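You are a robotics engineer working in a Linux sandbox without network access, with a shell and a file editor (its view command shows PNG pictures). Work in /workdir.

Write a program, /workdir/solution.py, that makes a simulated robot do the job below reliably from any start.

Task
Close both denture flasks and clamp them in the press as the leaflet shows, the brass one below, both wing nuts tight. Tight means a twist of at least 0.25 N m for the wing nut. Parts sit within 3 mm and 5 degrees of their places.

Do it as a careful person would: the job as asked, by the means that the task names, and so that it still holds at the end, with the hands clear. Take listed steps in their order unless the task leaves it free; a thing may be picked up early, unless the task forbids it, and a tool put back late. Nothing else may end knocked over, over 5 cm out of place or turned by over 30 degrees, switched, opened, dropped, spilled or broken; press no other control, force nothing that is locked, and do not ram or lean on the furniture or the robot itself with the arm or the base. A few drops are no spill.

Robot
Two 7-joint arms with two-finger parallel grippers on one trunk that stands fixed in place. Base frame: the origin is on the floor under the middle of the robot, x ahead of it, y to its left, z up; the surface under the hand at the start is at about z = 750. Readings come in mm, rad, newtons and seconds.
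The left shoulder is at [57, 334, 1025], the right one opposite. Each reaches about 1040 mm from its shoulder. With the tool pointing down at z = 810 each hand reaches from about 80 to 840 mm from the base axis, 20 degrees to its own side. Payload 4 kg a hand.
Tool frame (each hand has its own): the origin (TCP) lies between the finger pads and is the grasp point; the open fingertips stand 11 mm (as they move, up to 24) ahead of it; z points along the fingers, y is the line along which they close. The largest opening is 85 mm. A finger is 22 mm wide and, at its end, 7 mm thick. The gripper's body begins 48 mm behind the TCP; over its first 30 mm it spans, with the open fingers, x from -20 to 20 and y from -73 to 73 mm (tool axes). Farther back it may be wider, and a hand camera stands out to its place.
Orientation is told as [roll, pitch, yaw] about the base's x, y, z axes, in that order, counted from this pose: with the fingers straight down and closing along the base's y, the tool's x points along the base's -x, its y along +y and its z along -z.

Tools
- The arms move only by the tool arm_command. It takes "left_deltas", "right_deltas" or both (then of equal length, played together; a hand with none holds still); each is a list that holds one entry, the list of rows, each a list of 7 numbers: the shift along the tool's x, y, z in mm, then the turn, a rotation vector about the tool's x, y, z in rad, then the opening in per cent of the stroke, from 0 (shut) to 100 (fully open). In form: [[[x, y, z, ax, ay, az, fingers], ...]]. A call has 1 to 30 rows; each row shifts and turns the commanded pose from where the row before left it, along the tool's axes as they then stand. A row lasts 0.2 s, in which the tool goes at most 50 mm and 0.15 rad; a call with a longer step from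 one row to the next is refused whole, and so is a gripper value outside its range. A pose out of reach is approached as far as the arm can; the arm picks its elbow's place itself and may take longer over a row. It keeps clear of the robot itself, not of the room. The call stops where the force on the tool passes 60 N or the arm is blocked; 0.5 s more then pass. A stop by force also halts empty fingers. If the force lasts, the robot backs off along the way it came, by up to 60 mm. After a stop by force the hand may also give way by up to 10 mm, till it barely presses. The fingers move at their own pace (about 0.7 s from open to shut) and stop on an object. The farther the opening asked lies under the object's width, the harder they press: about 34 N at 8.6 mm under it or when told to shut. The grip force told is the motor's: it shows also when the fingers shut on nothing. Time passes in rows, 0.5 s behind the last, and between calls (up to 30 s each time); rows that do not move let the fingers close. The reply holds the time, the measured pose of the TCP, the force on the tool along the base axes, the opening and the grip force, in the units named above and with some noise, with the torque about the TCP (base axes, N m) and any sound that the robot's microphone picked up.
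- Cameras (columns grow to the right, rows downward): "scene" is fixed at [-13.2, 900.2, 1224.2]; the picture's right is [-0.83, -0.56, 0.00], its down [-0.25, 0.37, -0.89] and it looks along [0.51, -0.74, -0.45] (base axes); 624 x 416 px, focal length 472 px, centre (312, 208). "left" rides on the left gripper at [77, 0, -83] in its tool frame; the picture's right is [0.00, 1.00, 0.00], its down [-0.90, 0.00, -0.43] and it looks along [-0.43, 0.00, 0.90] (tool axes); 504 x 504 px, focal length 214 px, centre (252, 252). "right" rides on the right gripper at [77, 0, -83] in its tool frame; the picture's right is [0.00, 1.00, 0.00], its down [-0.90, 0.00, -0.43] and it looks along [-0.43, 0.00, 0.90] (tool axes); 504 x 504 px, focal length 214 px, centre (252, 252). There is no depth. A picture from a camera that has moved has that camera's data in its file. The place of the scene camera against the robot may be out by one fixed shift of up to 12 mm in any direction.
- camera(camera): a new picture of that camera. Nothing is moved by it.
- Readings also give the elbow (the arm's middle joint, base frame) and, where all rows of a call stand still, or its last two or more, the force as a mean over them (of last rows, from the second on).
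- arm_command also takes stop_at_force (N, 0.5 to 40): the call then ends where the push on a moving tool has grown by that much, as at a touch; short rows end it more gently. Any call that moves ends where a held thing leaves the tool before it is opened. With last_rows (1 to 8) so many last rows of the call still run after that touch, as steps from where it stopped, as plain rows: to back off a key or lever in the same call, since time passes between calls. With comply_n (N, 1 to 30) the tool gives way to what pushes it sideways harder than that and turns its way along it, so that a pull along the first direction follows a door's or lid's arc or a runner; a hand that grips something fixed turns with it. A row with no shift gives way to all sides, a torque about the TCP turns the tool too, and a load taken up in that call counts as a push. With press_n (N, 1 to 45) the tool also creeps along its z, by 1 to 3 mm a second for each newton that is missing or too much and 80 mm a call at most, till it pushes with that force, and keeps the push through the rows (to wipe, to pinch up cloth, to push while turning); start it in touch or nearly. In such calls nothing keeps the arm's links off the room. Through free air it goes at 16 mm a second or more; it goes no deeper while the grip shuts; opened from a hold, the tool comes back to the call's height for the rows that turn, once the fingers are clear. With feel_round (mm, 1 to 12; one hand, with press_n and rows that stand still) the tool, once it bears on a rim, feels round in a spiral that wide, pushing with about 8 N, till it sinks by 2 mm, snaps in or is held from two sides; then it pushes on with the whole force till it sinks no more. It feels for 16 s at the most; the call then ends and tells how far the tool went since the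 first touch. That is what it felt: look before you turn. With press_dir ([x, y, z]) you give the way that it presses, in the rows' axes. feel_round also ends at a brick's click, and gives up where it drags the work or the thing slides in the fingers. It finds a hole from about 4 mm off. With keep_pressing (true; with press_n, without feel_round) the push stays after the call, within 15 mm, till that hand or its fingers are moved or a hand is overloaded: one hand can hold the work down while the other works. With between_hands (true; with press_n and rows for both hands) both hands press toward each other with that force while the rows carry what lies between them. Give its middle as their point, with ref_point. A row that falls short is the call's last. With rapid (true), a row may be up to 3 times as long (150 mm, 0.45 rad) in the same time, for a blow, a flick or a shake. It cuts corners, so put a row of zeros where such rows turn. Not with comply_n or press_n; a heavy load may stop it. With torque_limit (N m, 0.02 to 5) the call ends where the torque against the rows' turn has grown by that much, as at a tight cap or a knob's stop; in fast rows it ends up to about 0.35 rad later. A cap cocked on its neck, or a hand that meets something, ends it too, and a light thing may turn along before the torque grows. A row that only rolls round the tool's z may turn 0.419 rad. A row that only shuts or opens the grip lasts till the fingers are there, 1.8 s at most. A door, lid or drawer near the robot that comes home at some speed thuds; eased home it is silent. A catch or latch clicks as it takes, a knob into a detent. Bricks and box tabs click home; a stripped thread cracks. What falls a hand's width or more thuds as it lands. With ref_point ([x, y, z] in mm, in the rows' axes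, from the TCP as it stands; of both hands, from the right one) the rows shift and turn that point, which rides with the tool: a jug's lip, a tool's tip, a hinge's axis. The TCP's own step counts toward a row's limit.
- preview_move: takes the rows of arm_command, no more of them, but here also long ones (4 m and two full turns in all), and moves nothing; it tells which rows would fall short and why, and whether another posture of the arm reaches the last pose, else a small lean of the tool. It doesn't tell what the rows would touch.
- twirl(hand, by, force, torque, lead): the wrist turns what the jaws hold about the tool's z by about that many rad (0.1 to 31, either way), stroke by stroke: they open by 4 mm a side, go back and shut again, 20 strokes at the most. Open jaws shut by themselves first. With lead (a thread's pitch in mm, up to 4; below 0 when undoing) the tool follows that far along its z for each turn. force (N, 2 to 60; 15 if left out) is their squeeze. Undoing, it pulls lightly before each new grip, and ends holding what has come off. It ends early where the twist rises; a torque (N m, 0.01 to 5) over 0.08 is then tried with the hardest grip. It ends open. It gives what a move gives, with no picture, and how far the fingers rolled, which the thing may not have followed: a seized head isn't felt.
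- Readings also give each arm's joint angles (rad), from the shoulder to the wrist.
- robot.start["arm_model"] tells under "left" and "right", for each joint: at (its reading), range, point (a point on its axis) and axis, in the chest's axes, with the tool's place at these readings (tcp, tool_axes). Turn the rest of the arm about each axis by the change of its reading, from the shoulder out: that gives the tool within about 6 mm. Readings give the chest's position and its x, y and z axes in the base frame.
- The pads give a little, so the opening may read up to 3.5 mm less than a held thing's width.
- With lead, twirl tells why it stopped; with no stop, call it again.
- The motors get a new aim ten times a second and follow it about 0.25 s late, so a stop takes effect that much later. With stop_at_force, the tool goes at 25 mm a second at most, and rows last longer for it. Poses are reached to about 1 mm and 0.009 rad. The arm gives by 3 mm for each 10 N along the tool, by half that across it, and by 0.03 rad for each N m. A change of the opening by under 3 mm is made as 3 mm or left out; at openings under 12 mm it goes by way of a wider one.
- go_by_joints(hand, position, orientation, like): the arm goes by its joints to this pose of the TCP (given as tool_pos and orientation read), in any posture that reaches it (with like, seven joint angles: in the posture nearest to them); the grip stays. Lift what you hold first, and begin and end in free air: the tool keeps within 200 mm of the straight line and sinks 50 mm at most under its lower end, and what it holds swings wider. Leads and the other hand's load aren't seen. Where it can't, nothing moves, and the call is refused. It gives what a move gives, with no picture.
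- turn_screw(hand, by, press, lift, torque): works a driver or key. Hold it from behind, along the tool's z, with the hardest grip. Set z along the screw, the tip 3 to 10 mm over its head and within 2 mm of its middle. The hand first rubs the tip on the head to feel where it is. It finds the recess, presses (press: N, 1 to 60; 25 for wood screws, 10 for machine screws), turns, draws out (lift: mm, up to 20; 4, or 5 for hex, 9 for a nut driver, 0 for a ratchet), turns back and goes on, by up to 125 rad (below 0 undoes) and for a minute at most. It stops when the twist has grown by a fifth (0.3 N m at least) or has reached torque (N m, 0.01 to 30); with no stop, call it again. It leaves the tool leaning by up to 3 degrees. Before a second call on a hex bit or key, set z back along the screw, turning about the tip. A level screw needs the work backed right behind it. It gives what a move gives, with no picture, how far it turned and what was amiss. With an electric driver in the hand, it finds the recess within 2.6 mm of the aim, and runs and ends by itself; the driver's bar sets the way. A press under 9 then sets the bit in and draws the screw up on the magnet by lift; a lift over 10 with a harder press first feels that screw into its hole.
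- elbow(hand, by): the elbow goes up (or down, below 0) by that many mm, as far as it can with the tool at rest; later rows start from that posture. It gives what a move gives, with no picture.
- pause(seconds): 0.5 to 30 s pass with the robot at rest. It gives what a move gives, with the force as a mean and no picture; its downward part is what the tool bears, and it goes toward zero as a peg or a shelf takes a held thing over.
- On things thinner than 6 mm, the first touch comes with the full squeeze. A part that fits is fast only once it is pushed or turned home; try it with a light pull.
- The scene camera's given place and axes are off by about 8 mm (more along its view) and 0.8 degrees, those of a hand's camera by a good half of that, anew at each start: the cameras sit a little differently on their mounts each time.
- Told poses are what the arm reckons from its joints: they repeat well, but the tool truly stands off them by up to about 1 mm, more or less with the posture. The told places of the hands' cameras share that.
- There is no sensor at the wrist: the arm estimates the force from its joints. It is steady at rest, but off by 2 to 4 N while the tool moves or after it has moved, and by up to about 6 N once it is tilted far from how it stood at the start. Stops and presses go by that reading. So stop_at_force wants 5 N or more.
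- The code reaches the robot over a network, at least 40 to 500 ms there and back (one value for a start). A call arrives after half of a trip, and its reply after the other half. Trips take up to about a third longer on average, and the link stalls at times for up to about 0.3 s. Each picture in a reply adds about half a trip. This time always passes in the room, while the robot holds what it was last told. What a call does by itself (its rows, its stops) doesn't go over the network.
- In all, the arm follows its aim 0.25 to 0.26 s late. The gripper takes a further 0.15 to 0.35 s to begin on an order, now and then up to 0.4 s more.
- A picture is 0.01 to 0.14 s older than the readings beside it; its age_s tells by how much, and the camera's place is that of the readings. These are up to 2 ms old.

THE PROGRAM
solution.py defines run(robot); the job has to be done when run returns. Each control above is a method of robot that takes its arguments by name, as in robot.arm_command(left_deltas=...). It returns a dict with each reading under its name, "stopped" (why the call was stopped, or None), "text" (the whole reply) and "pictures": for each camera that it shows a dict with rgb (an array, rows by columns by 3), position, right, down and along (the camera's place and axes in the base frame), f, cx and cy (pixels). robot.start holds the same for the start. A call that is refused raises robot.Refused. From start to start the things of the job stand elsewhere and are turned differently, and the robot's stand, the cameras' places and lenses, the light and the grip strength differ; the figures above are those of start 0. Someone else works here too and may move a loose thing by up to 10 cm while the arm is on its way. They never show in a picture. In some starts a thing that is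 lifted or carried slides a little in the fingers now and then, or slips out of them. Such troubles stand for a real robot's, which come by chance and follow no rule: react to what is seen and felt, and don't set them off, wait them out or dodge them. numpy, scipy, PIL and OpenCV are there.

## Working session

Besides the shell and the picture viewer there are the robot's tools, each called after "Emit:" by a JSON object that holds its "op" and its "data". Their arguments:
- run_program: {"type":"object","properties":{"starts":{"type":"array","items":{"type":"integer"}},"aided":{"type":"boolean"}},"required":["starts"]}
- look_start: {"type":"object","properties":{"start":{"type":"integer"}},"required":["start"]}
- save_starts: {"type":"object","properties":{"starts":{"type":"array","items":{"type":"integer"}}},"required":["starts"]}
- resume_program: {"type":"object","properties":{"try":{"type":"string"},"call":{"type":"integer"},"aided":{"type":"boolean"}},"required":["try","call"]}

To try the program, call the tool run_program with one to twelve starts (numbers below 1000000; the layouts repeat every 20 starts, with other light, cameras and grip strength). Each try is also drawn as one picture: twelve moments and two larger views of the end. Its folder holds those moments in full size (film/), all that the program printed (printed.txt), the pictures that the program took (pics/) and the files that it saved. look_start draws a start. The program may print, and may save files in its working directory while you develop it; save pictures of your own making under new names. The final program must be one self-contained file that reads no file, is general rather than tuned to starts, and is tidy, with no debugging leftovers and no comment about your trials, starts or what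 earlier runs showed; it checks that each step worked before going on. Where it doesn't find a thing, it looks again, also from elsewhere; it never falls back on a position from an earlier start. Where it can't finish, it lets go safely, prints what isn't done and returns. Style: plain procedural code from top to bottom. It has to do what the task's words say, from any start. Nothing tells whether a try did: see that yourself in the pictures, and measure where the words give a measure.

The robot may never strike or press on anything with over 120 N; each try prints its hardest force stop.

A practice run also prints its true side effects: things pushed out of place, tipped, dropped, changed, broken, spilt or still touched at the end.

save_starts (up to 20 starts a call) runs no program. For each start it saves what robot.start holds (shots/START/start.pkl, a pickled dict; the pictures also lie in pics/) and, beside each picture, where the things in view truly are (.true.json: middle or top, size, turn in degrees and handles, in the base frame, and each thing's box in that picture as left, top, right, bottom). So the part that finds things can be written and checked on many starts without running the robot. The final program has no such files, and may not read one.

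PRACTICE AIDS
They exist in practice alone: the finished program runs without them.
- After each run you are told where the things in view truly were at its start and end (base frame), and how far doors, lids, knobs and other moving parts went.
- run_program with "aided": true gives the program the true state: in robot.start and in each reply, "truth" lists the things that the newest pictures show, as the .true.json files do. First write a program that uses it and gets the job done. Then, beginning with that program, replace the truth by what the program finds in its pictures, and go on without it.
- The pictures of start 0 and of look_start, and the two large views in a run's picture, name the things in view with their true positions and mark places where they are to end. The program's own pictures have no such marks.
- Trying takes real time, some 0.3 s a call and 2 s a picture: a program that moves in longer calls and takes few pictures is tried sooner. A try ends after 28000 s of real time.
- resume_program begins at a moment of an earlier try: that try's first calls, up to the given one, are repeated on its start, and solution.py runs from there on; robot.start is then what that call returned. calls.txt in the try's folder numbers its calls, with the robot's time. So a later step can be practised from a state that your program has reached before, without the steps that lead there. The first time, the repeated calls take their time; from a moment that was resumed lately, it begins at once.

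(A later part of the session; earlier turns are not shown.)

```bash
cd /workdir; cat src/3_*.py src/4_*.py
```

```text
# ---------------------------------------------------------------- moving
# A pose is x, y, z, the tool's yaw (which counts whole turns, as the wrist does) and its lean about x and y.

class Trouble(Exception):
    """A step did not go as planned."""


class NotFound(Exception):
    """Something that the job needs is nowhere to be seen."""


class OutOfReach(Trouble):
    """The arm's joints could not follow a move."""


DOWN = np.diag([-1.0, 1.0, -1.0, 1.0])
SHOULDER = {"left": np.array([58.0, 334.0, 1025.0]), "right": np.array([58.0, -334.0, 1025.0])}
MIDDLE_YAW = {"left": 2.7, "right": -3.55}
REST = {"left": np.array([430, 400, 1030, 2.8, 0, 0.0]), "right": np.array([420, -310, 1030, -3.4, 0, 0.0])}
REST_JOINTS = {"left": [-0.89, 0.49, -1.26, 1.64, 0.47, 1.37, 0], "right": [0.97, 0.5, 1.2, 1.6, -0.45, 1.37, 0]}
WRIST = (0, 0, -309.5)
SHORTEST, LONGEST = 258, 726    # from the shoulder to the wrist
OPEN = 85
GIVE = 0.3                      # of the arm along the tool, in mm for each newton

STATE = {}      # the robot, its last reply, the table's extent, the press and the held thing
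AIM = {}        # each hand's commanded pose
OPENING = {}    # each hand's commanded opening
THINGS = []     # everything on the table whose place is known


def frame_of(pose):
    return shift(*pose[:3]) @ turn(*pose[4:]) @ turn(z=pose[3]) @ DOWN


def middle_yaw(hand, frame):
    """The yaw at which the wrist's last joint stands near the middle of its range."""
    x, y, _ = apply(frame, WRIST) - SHOULDER[hand]
    return MIDDLE_YAW[hand] + math.atan2(y, x)


def pose_of(hand, frame, near=None):
    near = middle_yaw(hand, frame) if near is None else near
    upright = frame @ DOWN
    lean = tilt_of(upright) * unit(math.atan2(upright[1, 2], upright[0, 2]) + PI / 2)
    yaw = yaw_of(turn(*-lean) @ upright)
    return np.array([*frame[:3, 3], near + wrap(yaw - near), *lean])


def twist_of(hand, pose):
    return pose[3] - middle_yaw(hand, frame_of(pose))


def raised(pose, height):
    return pose + (0, 0, height, 0, 0, 0)


def strain(hand, pose):
    """How awkward this pose is for the arm: 0 if easy, infinite if out of its reach."""
    length, twist = norm(apply(frame_of(pose), WRIST) - SHOULDER[hand]), abs(twist_of(hand, pose))
    crossing = pose[1] < REST["right"][1] + 170 if hand == "left" else pose[1] > REST["left"][1] - 170
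    if not SHORTEST < length < LONGEST or twist > 2.7 or crossing:
        return math.inf
    return max(0, length - 680, 310 - length) / 25 + max(0, twist - 1.8) * 1.5


def tool(hand):
    frame = shift(*STATE["reply"][hand + "_tool_pos"])
    frame[:3, :3] = Rotation.from_euler("xyz", STATE["reply"][hand + "_orientation"]).as_matrix()
    return frame @ DOWN


def finger_gap(hand):
    return STATE["reply"][hand + "_finger_gap"]


def call(control, **arguments):
    robot = STATE["robot"]
    try:
        reply = getattr(robot, control)(**arguments)
    except robot.Refused as refusal:
        raise Trouble(f"{control} was refused: {refusal}")
    if "left_tool_pos" in reply:
        STATE["reply"] = reply
    return reply


def look(hand):
    picture = call("camera", camera=hand)["pictures"][hand]
    return make_view(hand, picture, tool(hand), min(round(finger_gap(hand)), OPEN))


def rows_to(hand, poses):
    frames = [frame_of(pose) for pose in [AIM[hand], *poses]]
    steps = [inv(before) @ after for before, after in zip(frames, frames[1:])]
    return {hand + "_deltas": [[[*step[:3, 3].tolist(), *rotation_vector(step).tolist(), 100 * OPENING[hand] / OPEN]
                                for step in steps]]}


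def lose(hand):
    """Note that the held thing has fallen: it is to be sought under the hand, or on its seat if that is nearer."""
    thing, STATE["held"] = STATE["held"], None
    if thing:
        last = middle_of(thing["kind"], tool(hand) @ thing["held"])
        spots = shift(*last[:2], TABLE), STATE["press"]["frame"] @ thing["place"]
        thing["frame"], *thing["guesses"] = sorted(spots, key=lambda spot: norm(spot[:2, 3] - last[:2]) - 25 * (spot[2, 3] > TABLE))
    raise Trouble("it has slipped out of the fingers")


def command(hand, poses, **options):
    """One call, a row to each pose. Tells whether it ended at the touch or twist that the options ask for."""
    reply = call("arm_command", **rows_to(hand, poses), **options)
    stop = reply["stopped"] or next((key for key in reply if "out of reach" in key), None)
    line = np.concatenate([np.linspace(a, b, 20) for a, b in zip([AIM[hand], *poses], poses)])
    errors = line - pose_of(hand, tool(hand), line[:, 3].mean())
    errors[:, 3] = wrap(errors[:, 3])
    nearest = np.argmin(norm(errors * (1, 1, 1, 100, 100, 100), axis=1))
    measured = line[nearest] - errors[nearest]
    AIM[hand] = np.array(poses[-1]) if not stop else line[nearest] if "row's line" in stop else measured
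    if "press_n" in options:
        AIM[hand] = np.r_[measured[:3], AIM[hand][3:]]
    if stop and "out of reach" in stop:
        raise OutOfReach(stop)
    if stop and "left the tool" in stop:
        lose(hand)
    if stop and not options:
        raise Trouble(stop.split(";")[0])
    return bool(stop)


def move(hand, *poses, speed=45, turning=0.14, **options):
    """Go along the lines through these poses, easing in and out. Speeds are for a row."""
    corners = np.array([AIM[hand], *poses])
    change = np.diff(corners, axis=0)
    rows = np.maximum(norm(change[:, :3], axis=1) / speed, (abs(change[:, 3]) + norm(change[:, 4:], axis=1)) / turning)
    along = np.r_[0, np.cumsum(rows + 1e-6)]
    stretches = np.linspace(0, along[-1], math.ceil(along[-1] / 26) + 1)
    for begin, end in zip(stretches, stretches[1:]):
        count = math.ceil(end - begin) + (3 if end - begin > 1 else 0)
        pace = np.minimum(np.minimum(np.arange(count), np.arange(count)[::-1]) + 1, 4)
        marks = begin + (end - begin) * np.cumsum(pace) / pace.sum()
        if command(hand, list(np.array([np.interp(marks, along, column) for column in corners.T]).T), **options):
            return True
    return False


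def touch(hand, *poses, force=8):
    """Move slowly, and tell whether something stopped the hand on the way."""
    return move(hand, *poses, speed=4.5, stop_at_force=force)


def set_fingers(hand, opening):
    if OPENING[hand] != opening:
        OPENING[hand] = opening
        command(hand, [AIM[hand]])


def go_to_rest_by_joints(hand):
    pose = REST[hand]
    reply = call("go_by_joints", hand=hand, position=pose[:3].tolist(), orientation=[0, 0, float(pose[3])],
                 like=REST_JOINTS[hand])
    AIM[hand] = pose_of(hand, tool(hand)) if reply["stopped"] else pose.copy()
    if reply["stopped"]:
        raise Trouble(reply["stopped"].split(";")[0])


def out_of_posture(hand):
    """Whether the wrist has flipped over or the elbow has wandered, as they do after many moves."""
    joints = STATE["reply"][hand + "_joint angles"]
    return joints[5] < 0 or joints[1] < 0 or abs(joints[2] - REST_JOINTS[hand][2]) > 0.9


# ---------------------------------------------------------------- keeping clear

def others_than(thing):
    return [other for other in THINGS if other is not thing and other["frame"] is not None]


def height_map(things):
    """The top of these things over each cell of the grid. A wall stands at the table's right edge."""
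    heights = np.where(GRID[..., 1] < STATE["table"][0, 1], 2000, TABLE).astype(np.float32)
    for thing in things:
        shape = SHAPES[thing["kind"]]
        near = norm(GRID - apply(thing["frame"], shape["middle"])[:2], axis=2) < shape["radius"] + 4
        faces = shape["faces"] @ inv(thing["frame"])
        upward = np.where(abs(faces[..., 2:3]) < 1e-6, 1e-6, faces[..., 2:3])
        level = -(faces[..., :2] @ GRID[near].T + faces[..., 3:]) / upward
        top, bottom = np.where(upward > 0, level, np.inf).min(1), np.where(upward < 0, level, -np.inf).max(1)
        heights[near] = np.maximum(heights[near], np.where(top >= bottom, top, 0).max(0))
    return heights


def widened(heights, margin):
    size = 2 * round(margin / CELL) + 1
    return cv2.dilate(heights, cv2.getStructuringElement(cv2.MORPH_ELLIPSE, (size, size)))


def headroom(heights, frame, cloud):
    """How far the cloud, set at this frame, could sink before it touches."""
    points = apply(frame, cloud)
    cells = np.round((points[:, :2] - GRID[0, 0]) / CELL).astype(int).clip(0, np.array(heights.shape) - 1)
    return (points[:, 2] - heights[cells[:, 0], cells[:, 1]]).min()


def sweep(hand, start, goal):
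    """Poses from start to goal, swung round the shoulder so that the arm neither folds nor stretches more."""
    ends = np.array([start, goal])
    x, y = (ends[:, :2] - SHOULDER[hand][:2]).T
    count = 2 + int(max(norm(goal[:2] - start[:2]) / 14, norm(goal[3:] - start[3:]) / 0.1))
    poses = np.linspace(start, goal, count)
    radius, bearing = np.linspace(*np.hypot(x, y), count), np.linspace(*np.arctan2(y, x), count)
    poses[:, :2] = SHOULDER[hand][:2] + radius[:, None] * unit(bearing)
    return poses


def route(hand, corners, heights, cloud, room):
    """Poses that take the cloud through the corners, as low as leaves this room; None if out of reach."""
    poses = np.concatenate([sweep(hand, a, b) for a, b in zip(corners, corners[1:])])
    lowest = []
    for pose in poses:
        frame = frame_of(pose)
        x, y, z = apply(frame, WRIST) - SHOULDER[hand]
        unfolded = math.sqrt(max((SHORTEST + 4) ** 2 - x ** 2 - y ** 2, 0)) - z if math.hypot(x, y) < SHORTEST + 4 else -999
        lowest.append(pose[2] + max(room - headroom(heights, frame, cloud), unfolded))
    lowest = np.array([max(lowest[max(index - 1, 0):index + 2]) for index in range(len(poses))])
    lowest[[0, -1]] = np.maximum(lowest[[0, -1]], poses[[0, -1], 2])
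    lowest = np.minimum(np.maximum.accumulate(lowest), np.maximum.accumulate(lowest[::-1])[::-1])
    index = np.arange(len(poses))
    poses[:, 2] = (lowest - 16 * abs(index[:, None] - index)).max(1)
    in_reach = [strain(hand, pose) < math.inf for pose in poses]      # it may begin out of reach, but not leave it
    return [*poses, corners[-1]] if in_reach[-1] and in_reach == sorted(in_reach) else None


def best_route(hand, start, goal, heights, cloud, room):
    """The lower of the ways to the goal: direct, or by the front of the press."""
    ways = [[start, goal]]
    press = STATE["press"]["frame"]
    for end in (start, goal):
        if press is not None and norm(end[:2] - press[:2, 3]) < 130:
            ways += [[start, end - np.r_[ahead * press[:3, 1], 0, 0, 0], goal] for ahead in (140, 190)]
    routes = [poses for poses in (route(hand, way, heights, cloud, room) for way in ways) if poses]
    return min(routes, key=lambda poses: np.mean(poses, 0)[2] + np.max(poses, 0)[2] + len(poses), default=None)


def go_clear(hand, goal, load):
    """Go to the goal clear of all known things. A load is the held thing's cloud in the tool's frame."""
    cloud = hand_cloud(min(round(finger_gap(hand)), OPEN))
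    cloud = cloud if load is None else np.r_[cloud, load]
    heights = np.maximum(height_map(others_than(STATE["held"])), TABLE + 45)    # loose things may have been moved
    for margin, room in ((20, 25), (12, 10), (6, 5))[0 if load is None else 1:]:
        poses = best_route(hand, AIM[hand], goal, widened(heights, margin), cloud, room)
        if poses:
            move(hand, *poses, speed=45 if load is None else 28, turning=0.14 if load is None else 0.11)
            AIM[hand] += 0.35 * (pose_of(hand, tool(hand), goal[3]) - AIM[hand])
            return
    raise Trouble("there is no clear way")


def rest(hand, load=None):
    """Bring the arm to its rest: in a clear line as far as it can, and the remainder by its joints."""
    with contextlib.suppress(OutOfReach):
        go_clear(hand, REST[hand], load)
    go_to_rest_by_joints(hand)


def travel(hand, goal, load=None):
    """Go to the goal, by way of the rest if the arm's posture calls for it."""
    light = load is None or STATE["held"]["kind"] in SMALL
    if not (light and out_of_posture(hand)):
        with contextlib.suppress(OutOfReach):
            return go_clear(hand, goal, load)
    rest(hand, load)
    go_clear(hand, goal, load)


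def make_room_for(hand):
    other = "left" if hand == "right" else "right"
    if norm(AIM[other][:3] - REST[other][:3]) > 20:
        rest(other)


# ---------------------------------------------------------------- looking about

SURVEY = {"left": ((520, PI / 2), (330, PI / 2), (150, PI / 2), (330, 3 * PI / 2)),
          "right": ((-330, -PI / 2), (-140, -PI / 2), (-200, -3 * PI / 2))}
SURE = {"bottom": 0.5, "ring": 0.55, "lid": 0.55, "bar": 0.5, "spring": 0.36, "nut": 0.36, "press": 0.4}


def on_table():
    return ((GRID > STATE["table"][0] + 6) & (GRID < STATE["table"][1] - 6)).all(2)


def look_from(hand, poses):
    make_room_for(hand)
    views = []
    for pose in poses:
        travel(hand, pose)
        set_fingers(hand, OPEN)
        views.append(look(hand))
    return views


def survey(x):
    """Views of the whole table, from this far ahead."""
    return [view for hand, stations in SURVEY.items()
            for view in look_from(hand, [np.array([x, y, 1010, yaw, 0, 0]) for y, yaw in stations])]


def vantage(hand, point, height, twist, heights):
    """A clear pose from which the camera shows this point, with the wrist turned so far from its middle."""
    yaw = middle_yaw(hand, shift(*point) @ DOWN) + twist
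    options = []
    for aside in offset_grid(140, 20):
        pose = np.array([*(point[:2] + 35 * unit(yaw) + aside[:2]), height, yaw, 0, 0])
        pose[2] += max(0, 26 - headroom(heights, frame_of(pose), hand_cloud(OPEN)))
        options.append((norm(aside) + 0.7 * pose[2] + 25 * strain(hand, pose), pose))
    return min(options, key=lambda option: option[0])[1]


def look_around(hand, point, height, twists):
    heights = widened(height_map(others_than(None)), 20)
    poses = [vantage(hand, point, height, twist, heights) for twist in twists]
    if abs(poses[0][3] - AIM[hand][3]) > abs(poses[-1][3] - AIM[hand][3]):
        poses.reverse()
    return look_from(hand, poses)


def shift_press(frame):
    """Note this frame for the press, with all that sits in it. Returns the change."""
    press = STATE["press"]
    change = frame @ inv(press["frame"])
    for thing in THINGS:
        if thing is press or thing.get("done"):
            thing["frame"] = change @ thing["frame"]
    return change


def find_press():
    """Find the table and the press, and learn from the press how the cameras sit. Returns the views."""
    press = STATE["press"]
    for x in (470, 380, 540):
        views = survey(x)
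        for hand in MOUNT:
            learn_table_tint(hand, [view for view in views if view["hand"] == hand])
        STATE["table"] = table_extent(views)
        for seen in detect(("press",), views, [], on_table())[:1]:
            press["frame"], scores = seen["frame"], []
            for hand in ("right", "left"):
                views += look_around(hand, press["frame"][:3, 3], 990, (-1.7, 0, 1.7))
                press["frame"], _ = fit("press", press["frame"], [view for view in views if view["hand"] == hand],
                                        [], LEVEL, (8, 5, 3, 2, 1.2, 1), calibrate=True)
                scores += [fit("press", press["frame"], [view], [], FIXED, (1.2,))[1] for view in views[-3:]]
            if min(scores) > SURE["press"]:
                return views
            MOUNT.update(left=np.eye(4), right=np.eye(4))
    raise NotFound("the press was not found")


def find_furniture(views):
    """The leaflet stands behind the press, and a board with pegs or ridges lies on each side of it."""
    centre = STATE["press"]["frame"][:2, 3]
    for kind, aside, fittings in (("leaflet", (165, 0), []),
                                  ("board", (-60, 285), [("peg", 40, -33.5), ("peg", 100, -33.5)]),
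                                  ("board", (-60, -285), [("ridge", 70, -39.5), ("ridge", 70, -109)])):
        frame, _ = locate(kind, centre + aside, views, others_than(None))
        THINGS.append(dict(kind=kind, frame=frame))
        THINGS.extend(dict(kind=fitting, frame=frame @ shift(x, y)) for fitting, x, y in fittings)


def frames_of(thing, sightings, sureness):
    return [seen["frame"] for seen in sightings if (seen["kind"], seen["colour"]) == (thing["kind"], thing["colour"])
            and seen["score"] > sureness * SURE[thing["kind"]]]


def take_stock(views):
    """Find all parts that are not yet in the press, the large ones first."""
    loose = [thing for thing in THINGS if "place" in thing and not thing["done"]]
    for thing in loose:
        thing["frame"] = None
    for kinds in (("bar",), FLASK, ("spring",), ("nut",)):
        wanted = [thing for thing in loose if thing["kind"] in kinds]
        sightings = detect(kinds, views, others_than(None), on_table()) if wanted else []
        for thing in wanted:
            thing["guesses"] = frames_of(thing, sightings, 0.7)
            next_guess(thing)


def next_guess(thing):
    """Take the next place at which the thing may be and no other thing is."""
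    taken = [middle_of(other["kind"], other["frame"]) for other in others_than(thing) if other.get("done") is False]
    free = [frame for frame in thing["guesses"]
            if all(norm(middle_of(thing["kind"], frame) - middle) > 18 for middle in taken)]
    thing["frame"], thing["guesses"] = free[0] if free else None, free[1:]


def settle(thing, views):
    """Fit the thing's frame to the views; set it level if it stands flat on the table or a board."""
    kind, others = thing["kind"], others_than(thing)
    frame, score = fit(kind, thing["frame"], views, others, LOOSE, (2, 1.5, 1.2))
    lowest = lowest_point(kind, frame)
    support = TABLE if max(lowest, frame[2, 3] if tilt_of(frame) < 0.2 else 0) < TABLE + 4 else TABLE + 8
    if kind in SMALL and tilt_of(frame) > 0.7 and abs(lowest - support) < 4:
        frame, score = fit(kind, shift(z=support - lowest) @ frame, views, others, freedom(5, 5, 0.02, 0.01, 0.01, 0.2), (2, 1.2))
    elif tilt_of(frame) < 0.2 and abs(frame[2, 3] - support) < 4:
        level = fit(kind, shift(*frame[:2, 3], support) @ turn(z=yaw_of(frame)), views, others, LEVEL, (2, 1.2))
        if tilt_of(frame) < 0.04 or level[1] > score - (0.08 if kind in SMALL else 0.02):
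            frame, score = level
    thing["frame"] = frame
    return score


def seat_of(thing):
    return STATE["press"]["frame"] @ thing["place"]


def is_near_seat(thing):
    return norm(thing["frame"][:3, 3] - seat_of(thing)[:3, 3]) < 60


def see_in_press(thing, views):
    """Whether the views show the thing on or just over its seat."""
    kind, seat = thing["kind"], seat_of(thing)
    frames = [seat @ turn(z=yaw) for yaw in {"nut": np.arange(12) * PI / 12, "spring": (0,)}.get(kind, (-0.2, 0, 0.2))]
    frame, score = match(kind, frames + [thing["frame"]], offset_grid(12, 3, (0, 4, 8)), views, others_than(thing), LOOSE)
    seen = score > SURE[kind] and frame[2, 3] > seat[2, 3] - 2.5 and colour_of(kind, frame, views) == thing["colour"]
    thing["frame"] = frame if seen else thing["frame"]
    return seen


def inspect(thing):
    """Look closely where the thing is thought to be, and round about. Returns views of it, or None."""
    kind, others = thing["kind"], others_than(thing)
    kinds = FLASK if kind in FLASK else (kind,)
    for _ in range(3):
        middle = middle_of(kind, thing["frame"])
        hand = min(SHOULDER, key=lambda side: norm(middle - SHOULDER[side]) - 100 * (side == "left"))
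        views = look_around(hand, middle, max(middle[2] + 75, TABLE + 95), (-0.7, 0.7))
        if is_near_seat(thing) and see_in_press(thing, views):
            return views
        around = on_table() & (norm(GRID - middle[:2], axis=2) < 170)
        frames = (frames_of(thing, recognise(kinds, [middle[:2]], views, others), 1)
                  or frames_of(thing, detect(kinds, views, others, around), 0.8))
        if not frames:
            return None
        thing["frame"] = frames[0]
        if norm(middle_of(kind, frames[0]) - middle) < 25:
            return views if settle(thing, views) > SURE[kind] and lowest_point(kind, thing["frame"]) > TABLE - 4 else None
    return None


def look_again(x):
    """Survey the table anew: things may have been moved, the press too."""
    views, press = survey(x), STATE["press"]
    stack = [thing for thing in THINGS if thing.get("done")]
    frame, score = fit("press", press["frame"], views, stack, LEVEL)
    if score < SURE["press"]:
        frames = [press["frame"] @ turn(z=yaw) for yaw in np.arange(-0.9, 0.91, 0.1)]
        frame, score = match("press", frames, offset_grid(120, 4), nearest_views(views, frame[:3, 3], 4), [], LEVEL)
    if score > 0.7 * SURE["press"]:
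        shift_press(frame)
    take_stock(views)
    STATE["stale"] = False


def find(thing):
    """Close views of the thing, after looking over the whole table again if need be."""
    for x in (None, 470, 380, 540):
        if x:
            look_again(x)
        thing["guesses"].append(seat_of(thing))
        while thing["frame"] is not None or thing["guesses"]:
            views = thing["frame"] is not None and inspect(thing)
            if views:
                return views
            next_guess(thing)
    raise NotFound(f"the {thing['name']} was not found")
```

```bash
cd /workdir; cat src/5_*.py src/7_*.py
```

```text
# ---------------------------------------------------------------- choosing a grip

APPROACH = 45   # the last stretch to a grip, along the fingers
LEANS = (0, -0.3, 0.3, -0.55, 0.55)
EAR = 62        # from a flask part's middle to the end of its ear


def pinch(point, yaw, width, lean=0.0, depth=0.0, cost=0.0, slack=16, makeshift=False):
    """A grip, with the fingertips that deep past the point. A makeshift only serves to set the thing aside."""
    frame = shift(*point) @ turn(z=yaw) @ turn(y=lean) @ DOWN @ shift(z=depth - hand_tip(width))
    return dict(frame=frame, width=round(width), opening=round(width) + slack, cost=cost,
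                pivot=(0, 0, hand_tip(width) - 4.5), makeshift=makeshift, shut=0, by_ear=False, lean=0, after=None)


def ear_pinch(side, z, half=0.0, **details):
    """A grip across a flask part's ear, in which it can swing. The part is on the camera's side, unless half is pi."""
    return dict(pinch((0, 55.5 * side, z), side * PI / 2 + half, 18, **details), by_ear=True)


def leaning(grip, lean, makeshift):
    """The grip with the fingers leaning about their closing line, and no lower than before."""
    tip = (0, 0, hand_tip(grip["width"]))
    return dict(grip, frame=shift(z=11 * abs(math.sin(lean))) @ grip["frame"] @ about(tip, turn(y=lean)),
                cost=grip["cost"] + 7 * abs(lean), makeshift=grip["makeshift"] or makeshift)


def upright_grips(kind):
    if kind == "bottom":        # across the denture: the flask is wider than the hand opens
        return [pinch((3.4 * side, 2.7, 25), PI / 2 + side * 0.67 + half, 60.5) for side in (-1, 1) for half in HALVES]
    if kind == "ring":          # between an ear's end and the inside, or else by the wall
        ears = [pinch((0, 50 * side, z), half, 24, cost=z / 10) for side in (-1, 1) for z in (4, 11) for half in HALVES]
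        return ears + [pinch((*(41.5 * unit(a + PI / 2)), 11), a + half, 5, cost=5)
                       for a in (-0.55, 0.55, PI - 0.55, PI + 0.55) for half in HALVES]
    if kind == "lid":
        return [ear_pinch(side, z, cost=z - slack / 20, slack=slack) for side in (-1, 1) for z in (0.6, 2.5) for slack in (16, 10)]
    if kind == "bar":
        return [pinch((x, 0, z), half, 40, cost=abs(x) / 5 + z / 4, makeshift=z > 8 or abs(x) > 10)
                for x in (0, -10, 10, -22, 22) for z in (1.5, 4, 8.5, 9.3) for half in HALVES]
    if kind == "spring":
        return [pinch((0, 0, z), yaw, 20.5, cost=z / 8) for z in (6, 10) for yaw in np.arange(12) * PI / 6]
    return [pinch((0, 0, z), half, 21, cost=z / 8) for z in (4.5, 8) for half in HALVES]    # the hub, beside the wings


def lying_grips(kind, roll):
    """Grips that close level. The fingers slant, so that the thing can be stood up."""
    if kind == "spring":
        return [pinch((0, 0, 11), PI / 2 + half, 20.5, side * lean, depth, cost=-depth / 4, makeshift=lean > 1)
                for half in HALVES for side in (-1, 1) for lean in (0.7, 0.8, 0.9, 1.2, 1.5) for depth in (0, 3, 6)]
    return [pinch((0, 0, 14), roll + PI / 2 + half, 48, side * lean, depth, cost=-depth, makeshift=True)
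            for half in HALVES for side in (-1, 1) for lean in (1.1, 1.3, 1.55, 1.9, 2.05) for depth in (4, 5.5, 7)]


def endwise_grips(kind, frame):
    """Grips on a lying thing's two ends, which serve to get it out of a corner."""
    point = np.r_[apply(frame, (0, 0, 9))[:2], lowest_point(kind, frame) + 2]
    grips = [leaning(pinch(point, math.atan2(-frame[0, 2], frame[1, 2]) + half, 21, cost=8, slack=22), lean, True)
             for half in HALVES for lean in LEANS]
    return [dict(grip, frame=inv(frame) @ grip["frame"]) for grip in grips]


def turning_grips(kind):
    """Light, slanting grips on a part that lies upside down, each with the grip that it becomes once turned over."""
    grips, z = [], HEIGHT[kind] / 2 - 4.4
    for side, lean, higher in itertools.product((-1, 1), (0.8, 0.6), (0, 2)):
        grip = ear_pinch(side, z + higher, cost=higher / 4 - 15 * lean, makeshift=True)
        grips.append(dict(grip, frame=flipped(kind, np.eye(4)) @ grip["frame"] @ about(grip["pivot"], turn(y=lean)),
                          shut=14, after=dict(ear_pinch(side, z, PI), lean=-0.8)))
    return grips


def is_lying(thing):
    return thing["kind"] in SMALL and tilt_of(thing["frame"]) > 0.7


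def roll_of(frame):
    """The turn about a lying thing's own axis that brings its x level."""
    return math.atan2(-frame[2, 0], frame[2, 1])


def ways_to_hold(thing):
    """The thing's frame, and any other that describes it as well, each with its grips."""
    kind, frame = thing["kind"], thing["frame"]
    if is_upside_down(kind, frame):
        return [(frame, grip) for grip in turning_grips(kind)]
    if not is_lying(thing):
        allowed = 0.3 if kind in ("bar", "spring") else 0
        return [(frame, leaning(grip, lean, abs(lean) > allowed)) for grip in upright_grips(kind) for lean in LEANS]
    roll = roll_of(frame)
    frames = [frame] if kind == "nut" else [frame @ turn(z=roll) @ about((0, 0, 11), turn(x=half)) for half in HALVES]
    return [(frame, grip) for frame in frames for grip in lying_grips(kind, roll) + endwise_grips(kind, frame)]


def seats_for(thing):
    """The frames in the press at which the thing sits right."""
    count = {"bottom": 1, "spring": 12, "nut": 12}.get(thing["kind"], 2)
    return [(seat_of(thing) @ turn(z=2 * PI * index / count), 0) for index in range(count)]


def free_spots(thing):
    """Frames on clear, flat ground in easy reach, where the thing can be set down and taken anew; with costs."""
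    kind, seat = thing["kind"], seat_of(thing)
    heights, spots = height_map(others_than(thing)), []
    for level in (TABLE, TABLE + 8):
        room = CELL * cv2.distanceTransform(np.uint8((abs(heights - level) < 1) & on_table()), cv2.DIST_L2, 5)
        clear = room[::15, ::15] > SHAPES[kind]["radius"] + (40 if kind in SMALL else 12)
        spots += [(x, y, level) for x, y in GRID[::15, ::15][clear]]
    easy = np.array([430, np.clip(thing["frame"][1, 3], 0, 200), TABLE])
    postures = [np.eye(4)]
    if is_lying(thing):         # stood up if that can be done, else laid down; a nut rights itself from a slant
        tilt, roll = tilt_of(thing["frame"]), roll_of(thing["frame"])
        postures = ([turn(x=tip) for tip in (0, tilt, tilt - PI)] if kind == "spring" else
                    [turn(x=tip) @ turn(z=-roll) for tip in (-0.5, -0.3, 0.3, 0.5, 1.5, tilt)])
    return [(shift(*spot) @ turn(z=yaw_of(seat) + yaw) @ shift(z=-lowest_point(kind, posture)) @ posture,
             norm(spot - easy) / 100 + abs(yaw) / 3 + 4 * tilt_of(posture))
            for spot in sorted(spots, key=lambda spot: norm(spot - easy))[:8]
            for yaw in np.arange(-3, 5) * PI / 4 for posture in postures]


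def swung(frame, grip, angle, inset=0.0):
    """The tool's frame while a part at this frame stands on its far ear, swung up by the angle in the fingers."""
    pivot, share = apply(grip["frame"], grip["pivot"]), min(1, angle / 0.8)
    side, up = np.sign(pivot[1]), np.sign(frame[2, 2])
    swing = turn(x=side * up * angle)
    return (frame @ shift(y=side * inset * share) @ about((0, -side * EAR, (1 - up) * pivot[2]), swing)
            @ about(pivot, inv(swing)) @ grip["frame"] @ about(grip["pivot"], turn(y=grip["lean"] * share)))


def awkwardness(hand, frame, grip, opening, maps, limit=99):
    """The cost of having the hand at this grip on a thing at this frame; infinite if over the limit or impossible."""
    there = frame @ grip["frame"]
    stations = [(there, grip["width"]), (there, opening), (there @ shift(z=-APPROACH), opening)]
    pose = pose_of(hand, there)
    cost = strain(hand, pose) + strain(hand, raised(pose, APPROACH + 12)) + 2 * norm(pose[4:])
    if grip["by_ear"]:
        stations += [(swung(frame, grip, angle), grip["width"]) for angle in (0.4, 0.8)]
        cost += min(strain(hand, raised(pose_of(hand, swung(frame, grip, 1.3)), 30)), 30 if grip["lean"] else 5)
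    for station, gap in stations:
        if cost > limit or headroom(maps[0], station, hand_cloud(gap)) < 0.2:
            return math.inf
        cost += 0.7 * sum(headroom(heights, station, hand_cloud(gap)) < 0.2 for heights in maps[1:])
    return cost


def choose(thing, seats, makeshift):
    """The best hand, the thing's frame, a grip and one of the seats to take it to; None if there is no way."""
    kind, heights = thing["kind"], height_map(others_than(thing))
    maps, options = [widened(heights, margin) for margin in (2, 6, 12)], []
    for hand in SHOULDER:
        for frame, grip in ways_to_hold(thing):
            if grip["makeshift"] and not makeshift:
                continue
            cost = grip["cost"] + awkwardness(hand, frame, grip, grip["opening"], maps)
            cost += sum((hand == used) + 2 * (norm(grip["frame"] - tried) < 1) for used, tried in thing["tried"])
            options += [(cost + extra, hand, frame, grip, seat) for seat, extra in seats if cost < math.inf]
    best, least = None, math.inf
    for cost, hand, frame, grip, seat in sorted(options, key=lambda option: option[0]):
        if cost >= least:
            break
        last = grip["after"] or grip
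        cost += awkwardness(hand, seat, last, grip["width"] + 8, maps, min(least - cost, 99))
        start, goal = pose_of(hand, frame @ grip["frame"]), pose_of(hand, seat @ last["frame"])
        cost += 0.1 * abs(goal[3] - start[3])
        if cost < least and best_route(hand, raised(start, 25), raised(goal, clearance(kind, seat)), maps[1],
                                       np.r_[hand_cloud(grip["width"]), load_of(kind, inv(last["frame"]))], 5):
            best, least = (hand, frame, grip, seat), cost
    return best


def load_of(kind, held):
    return apply(held, SHAPES[kind]["points"])


def swinging_load(kind, grip, swings):
    return np.concatenate([load_of(kind, about(grip["pivot"], turn(y=-swing)) @ inv(grip["frame"])) for swing in swings])


def clearance(kind, seat):
    """How far above this seat the thing is held before it is lowered."""
    on_posts = kind not in FLASK and seat[2, 3] > TABLE + 50
    return TABLE + POST_HEIGHT + 11 - seat[2, 3] if on_posts else 28


# ---------------------------------------------------------------- the job

def list_parts():
    """The parts in the leaflet's order, each with its place in the press."""
    parts, z = [], BASE_HEIGHT
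    for metal, colour in (("brass", "brass"), ("alloy", "grey")):
        for kind in FLASK:
            parts.append((f"{metal} {kind}", kind, colour, shift(z=z)))
            z += HEIGHT[kind]
    parts.append(("bar", "bar", "blue", shift(z=z)))
    for kind, colour, foot in (("spring", "brass", z + HEIGHT["bar"]), ("nut", "grey", POST_HEIGHT - 3)):
        parts += [(f"{order} {kind}", kind, colour, shift(x, 0, foot)) for order, x in zip(("first", "second"), POSTS)]
    return [dict(name=name, kind=kind, colour=colour, place=place, frame=None, done=False, guesses=[], tried=[], troubles=0)
            for name, kind, colour, place in parts]


def move_part(thing):
    """Find the part and take it to its place, or to a spot from which that can be done."""
    kind, views = thing["kind"], find(thing)
    if not sits_on(thing, seat_of(thing)):
        plan = choose(thing, seats_for(thing), makeshift=False)
        direct, plan = plan is not None, plan or choose(thing, free_spots(thing), makeshift=True)
        if plan is None:
            raise Trouble("there is no way to take it")
        hand, thing["frame"], grip, seat = plan
        pick_up(hand, thing, grip, views)
        if not direct:
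            return turn_over(hand, thing, seat) if grip["after"] else set_aside(hand, thing, seat)
        set_in_press(hand, thing, seat)
        if kind == "nut":
            return run_down(hand, thing)
        release(hand)
        if settle(thing, [look(hand)]) < 0.6 * SURE[kind] or not sits_on(thing, seat):
            raise Trouble("it does not lie right")
    thing.update(done=True, frame=seat_of(thing) @ turn(z=(kind == "nut") * yaw_of(inv(seat_of(thing)) @ thing["frame"])))


def attempt(step, thing):
    """Run the step. After a trouble, get the hands free; after two, look at everything anew."""
    try:
        if STATE["stale"]:
            look_again(470)
        return step(thing)
    except Trouble as trouble:
        print(f"{thing['name']}: {trouble}")
        thing["troubles"] += 1
        STATE["stale"] |= thing["troubles"] % 2 == 0
        let_go()


def install(thing):
    for _ in range(10):
        attempt(move_part, thing)
        if thing["done"]:
            return
    raise Trouble(f"the {thing['name']} could not be put in place")


def clamp(nuts):
    """Tighten the nuts in turn, till neither gives any more."""
    for _ in range(10):
        if all([attempt(tighten, nut) for nut in nuts]):
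            return
    raise Trouble("the nuts could not be tightened")


def prepare(robot):
    STATE.update(robot=robot, reply=robot.start, held=None, busy=None, stale=False, table=GRID[[0, -1], [0, -1]],
                 press=dict(kind="press", colour="blue", frame=None))
    parts = list_parts()
    THINGS[:] = [STATE["press"], *parts]
    for hand in ("right", "left"):
        OPENING[hand] = OPEN
        go_to_rest_by_joints(hand)
    return parts


def run(robot):
    parts = prepare(robot)
    try:
        views = find_press()
        find_furniture(views)
        take_stock(views)
        for thing in parts:
            install(thing)
        clamp(parts[:-3:-1])
        print("Both flasks are clamped in the press and both nuts are tight.")
    except (Trouble, NotFound) as trouble:
        print(f"Stopped: {trouble}. Not done:", *[thing["name"] + "," for thing in parts if not thing["done"]], "tightening")
    for hand in REST:
        with contextlib.suppress(Trouble):
            rest(hand)
```

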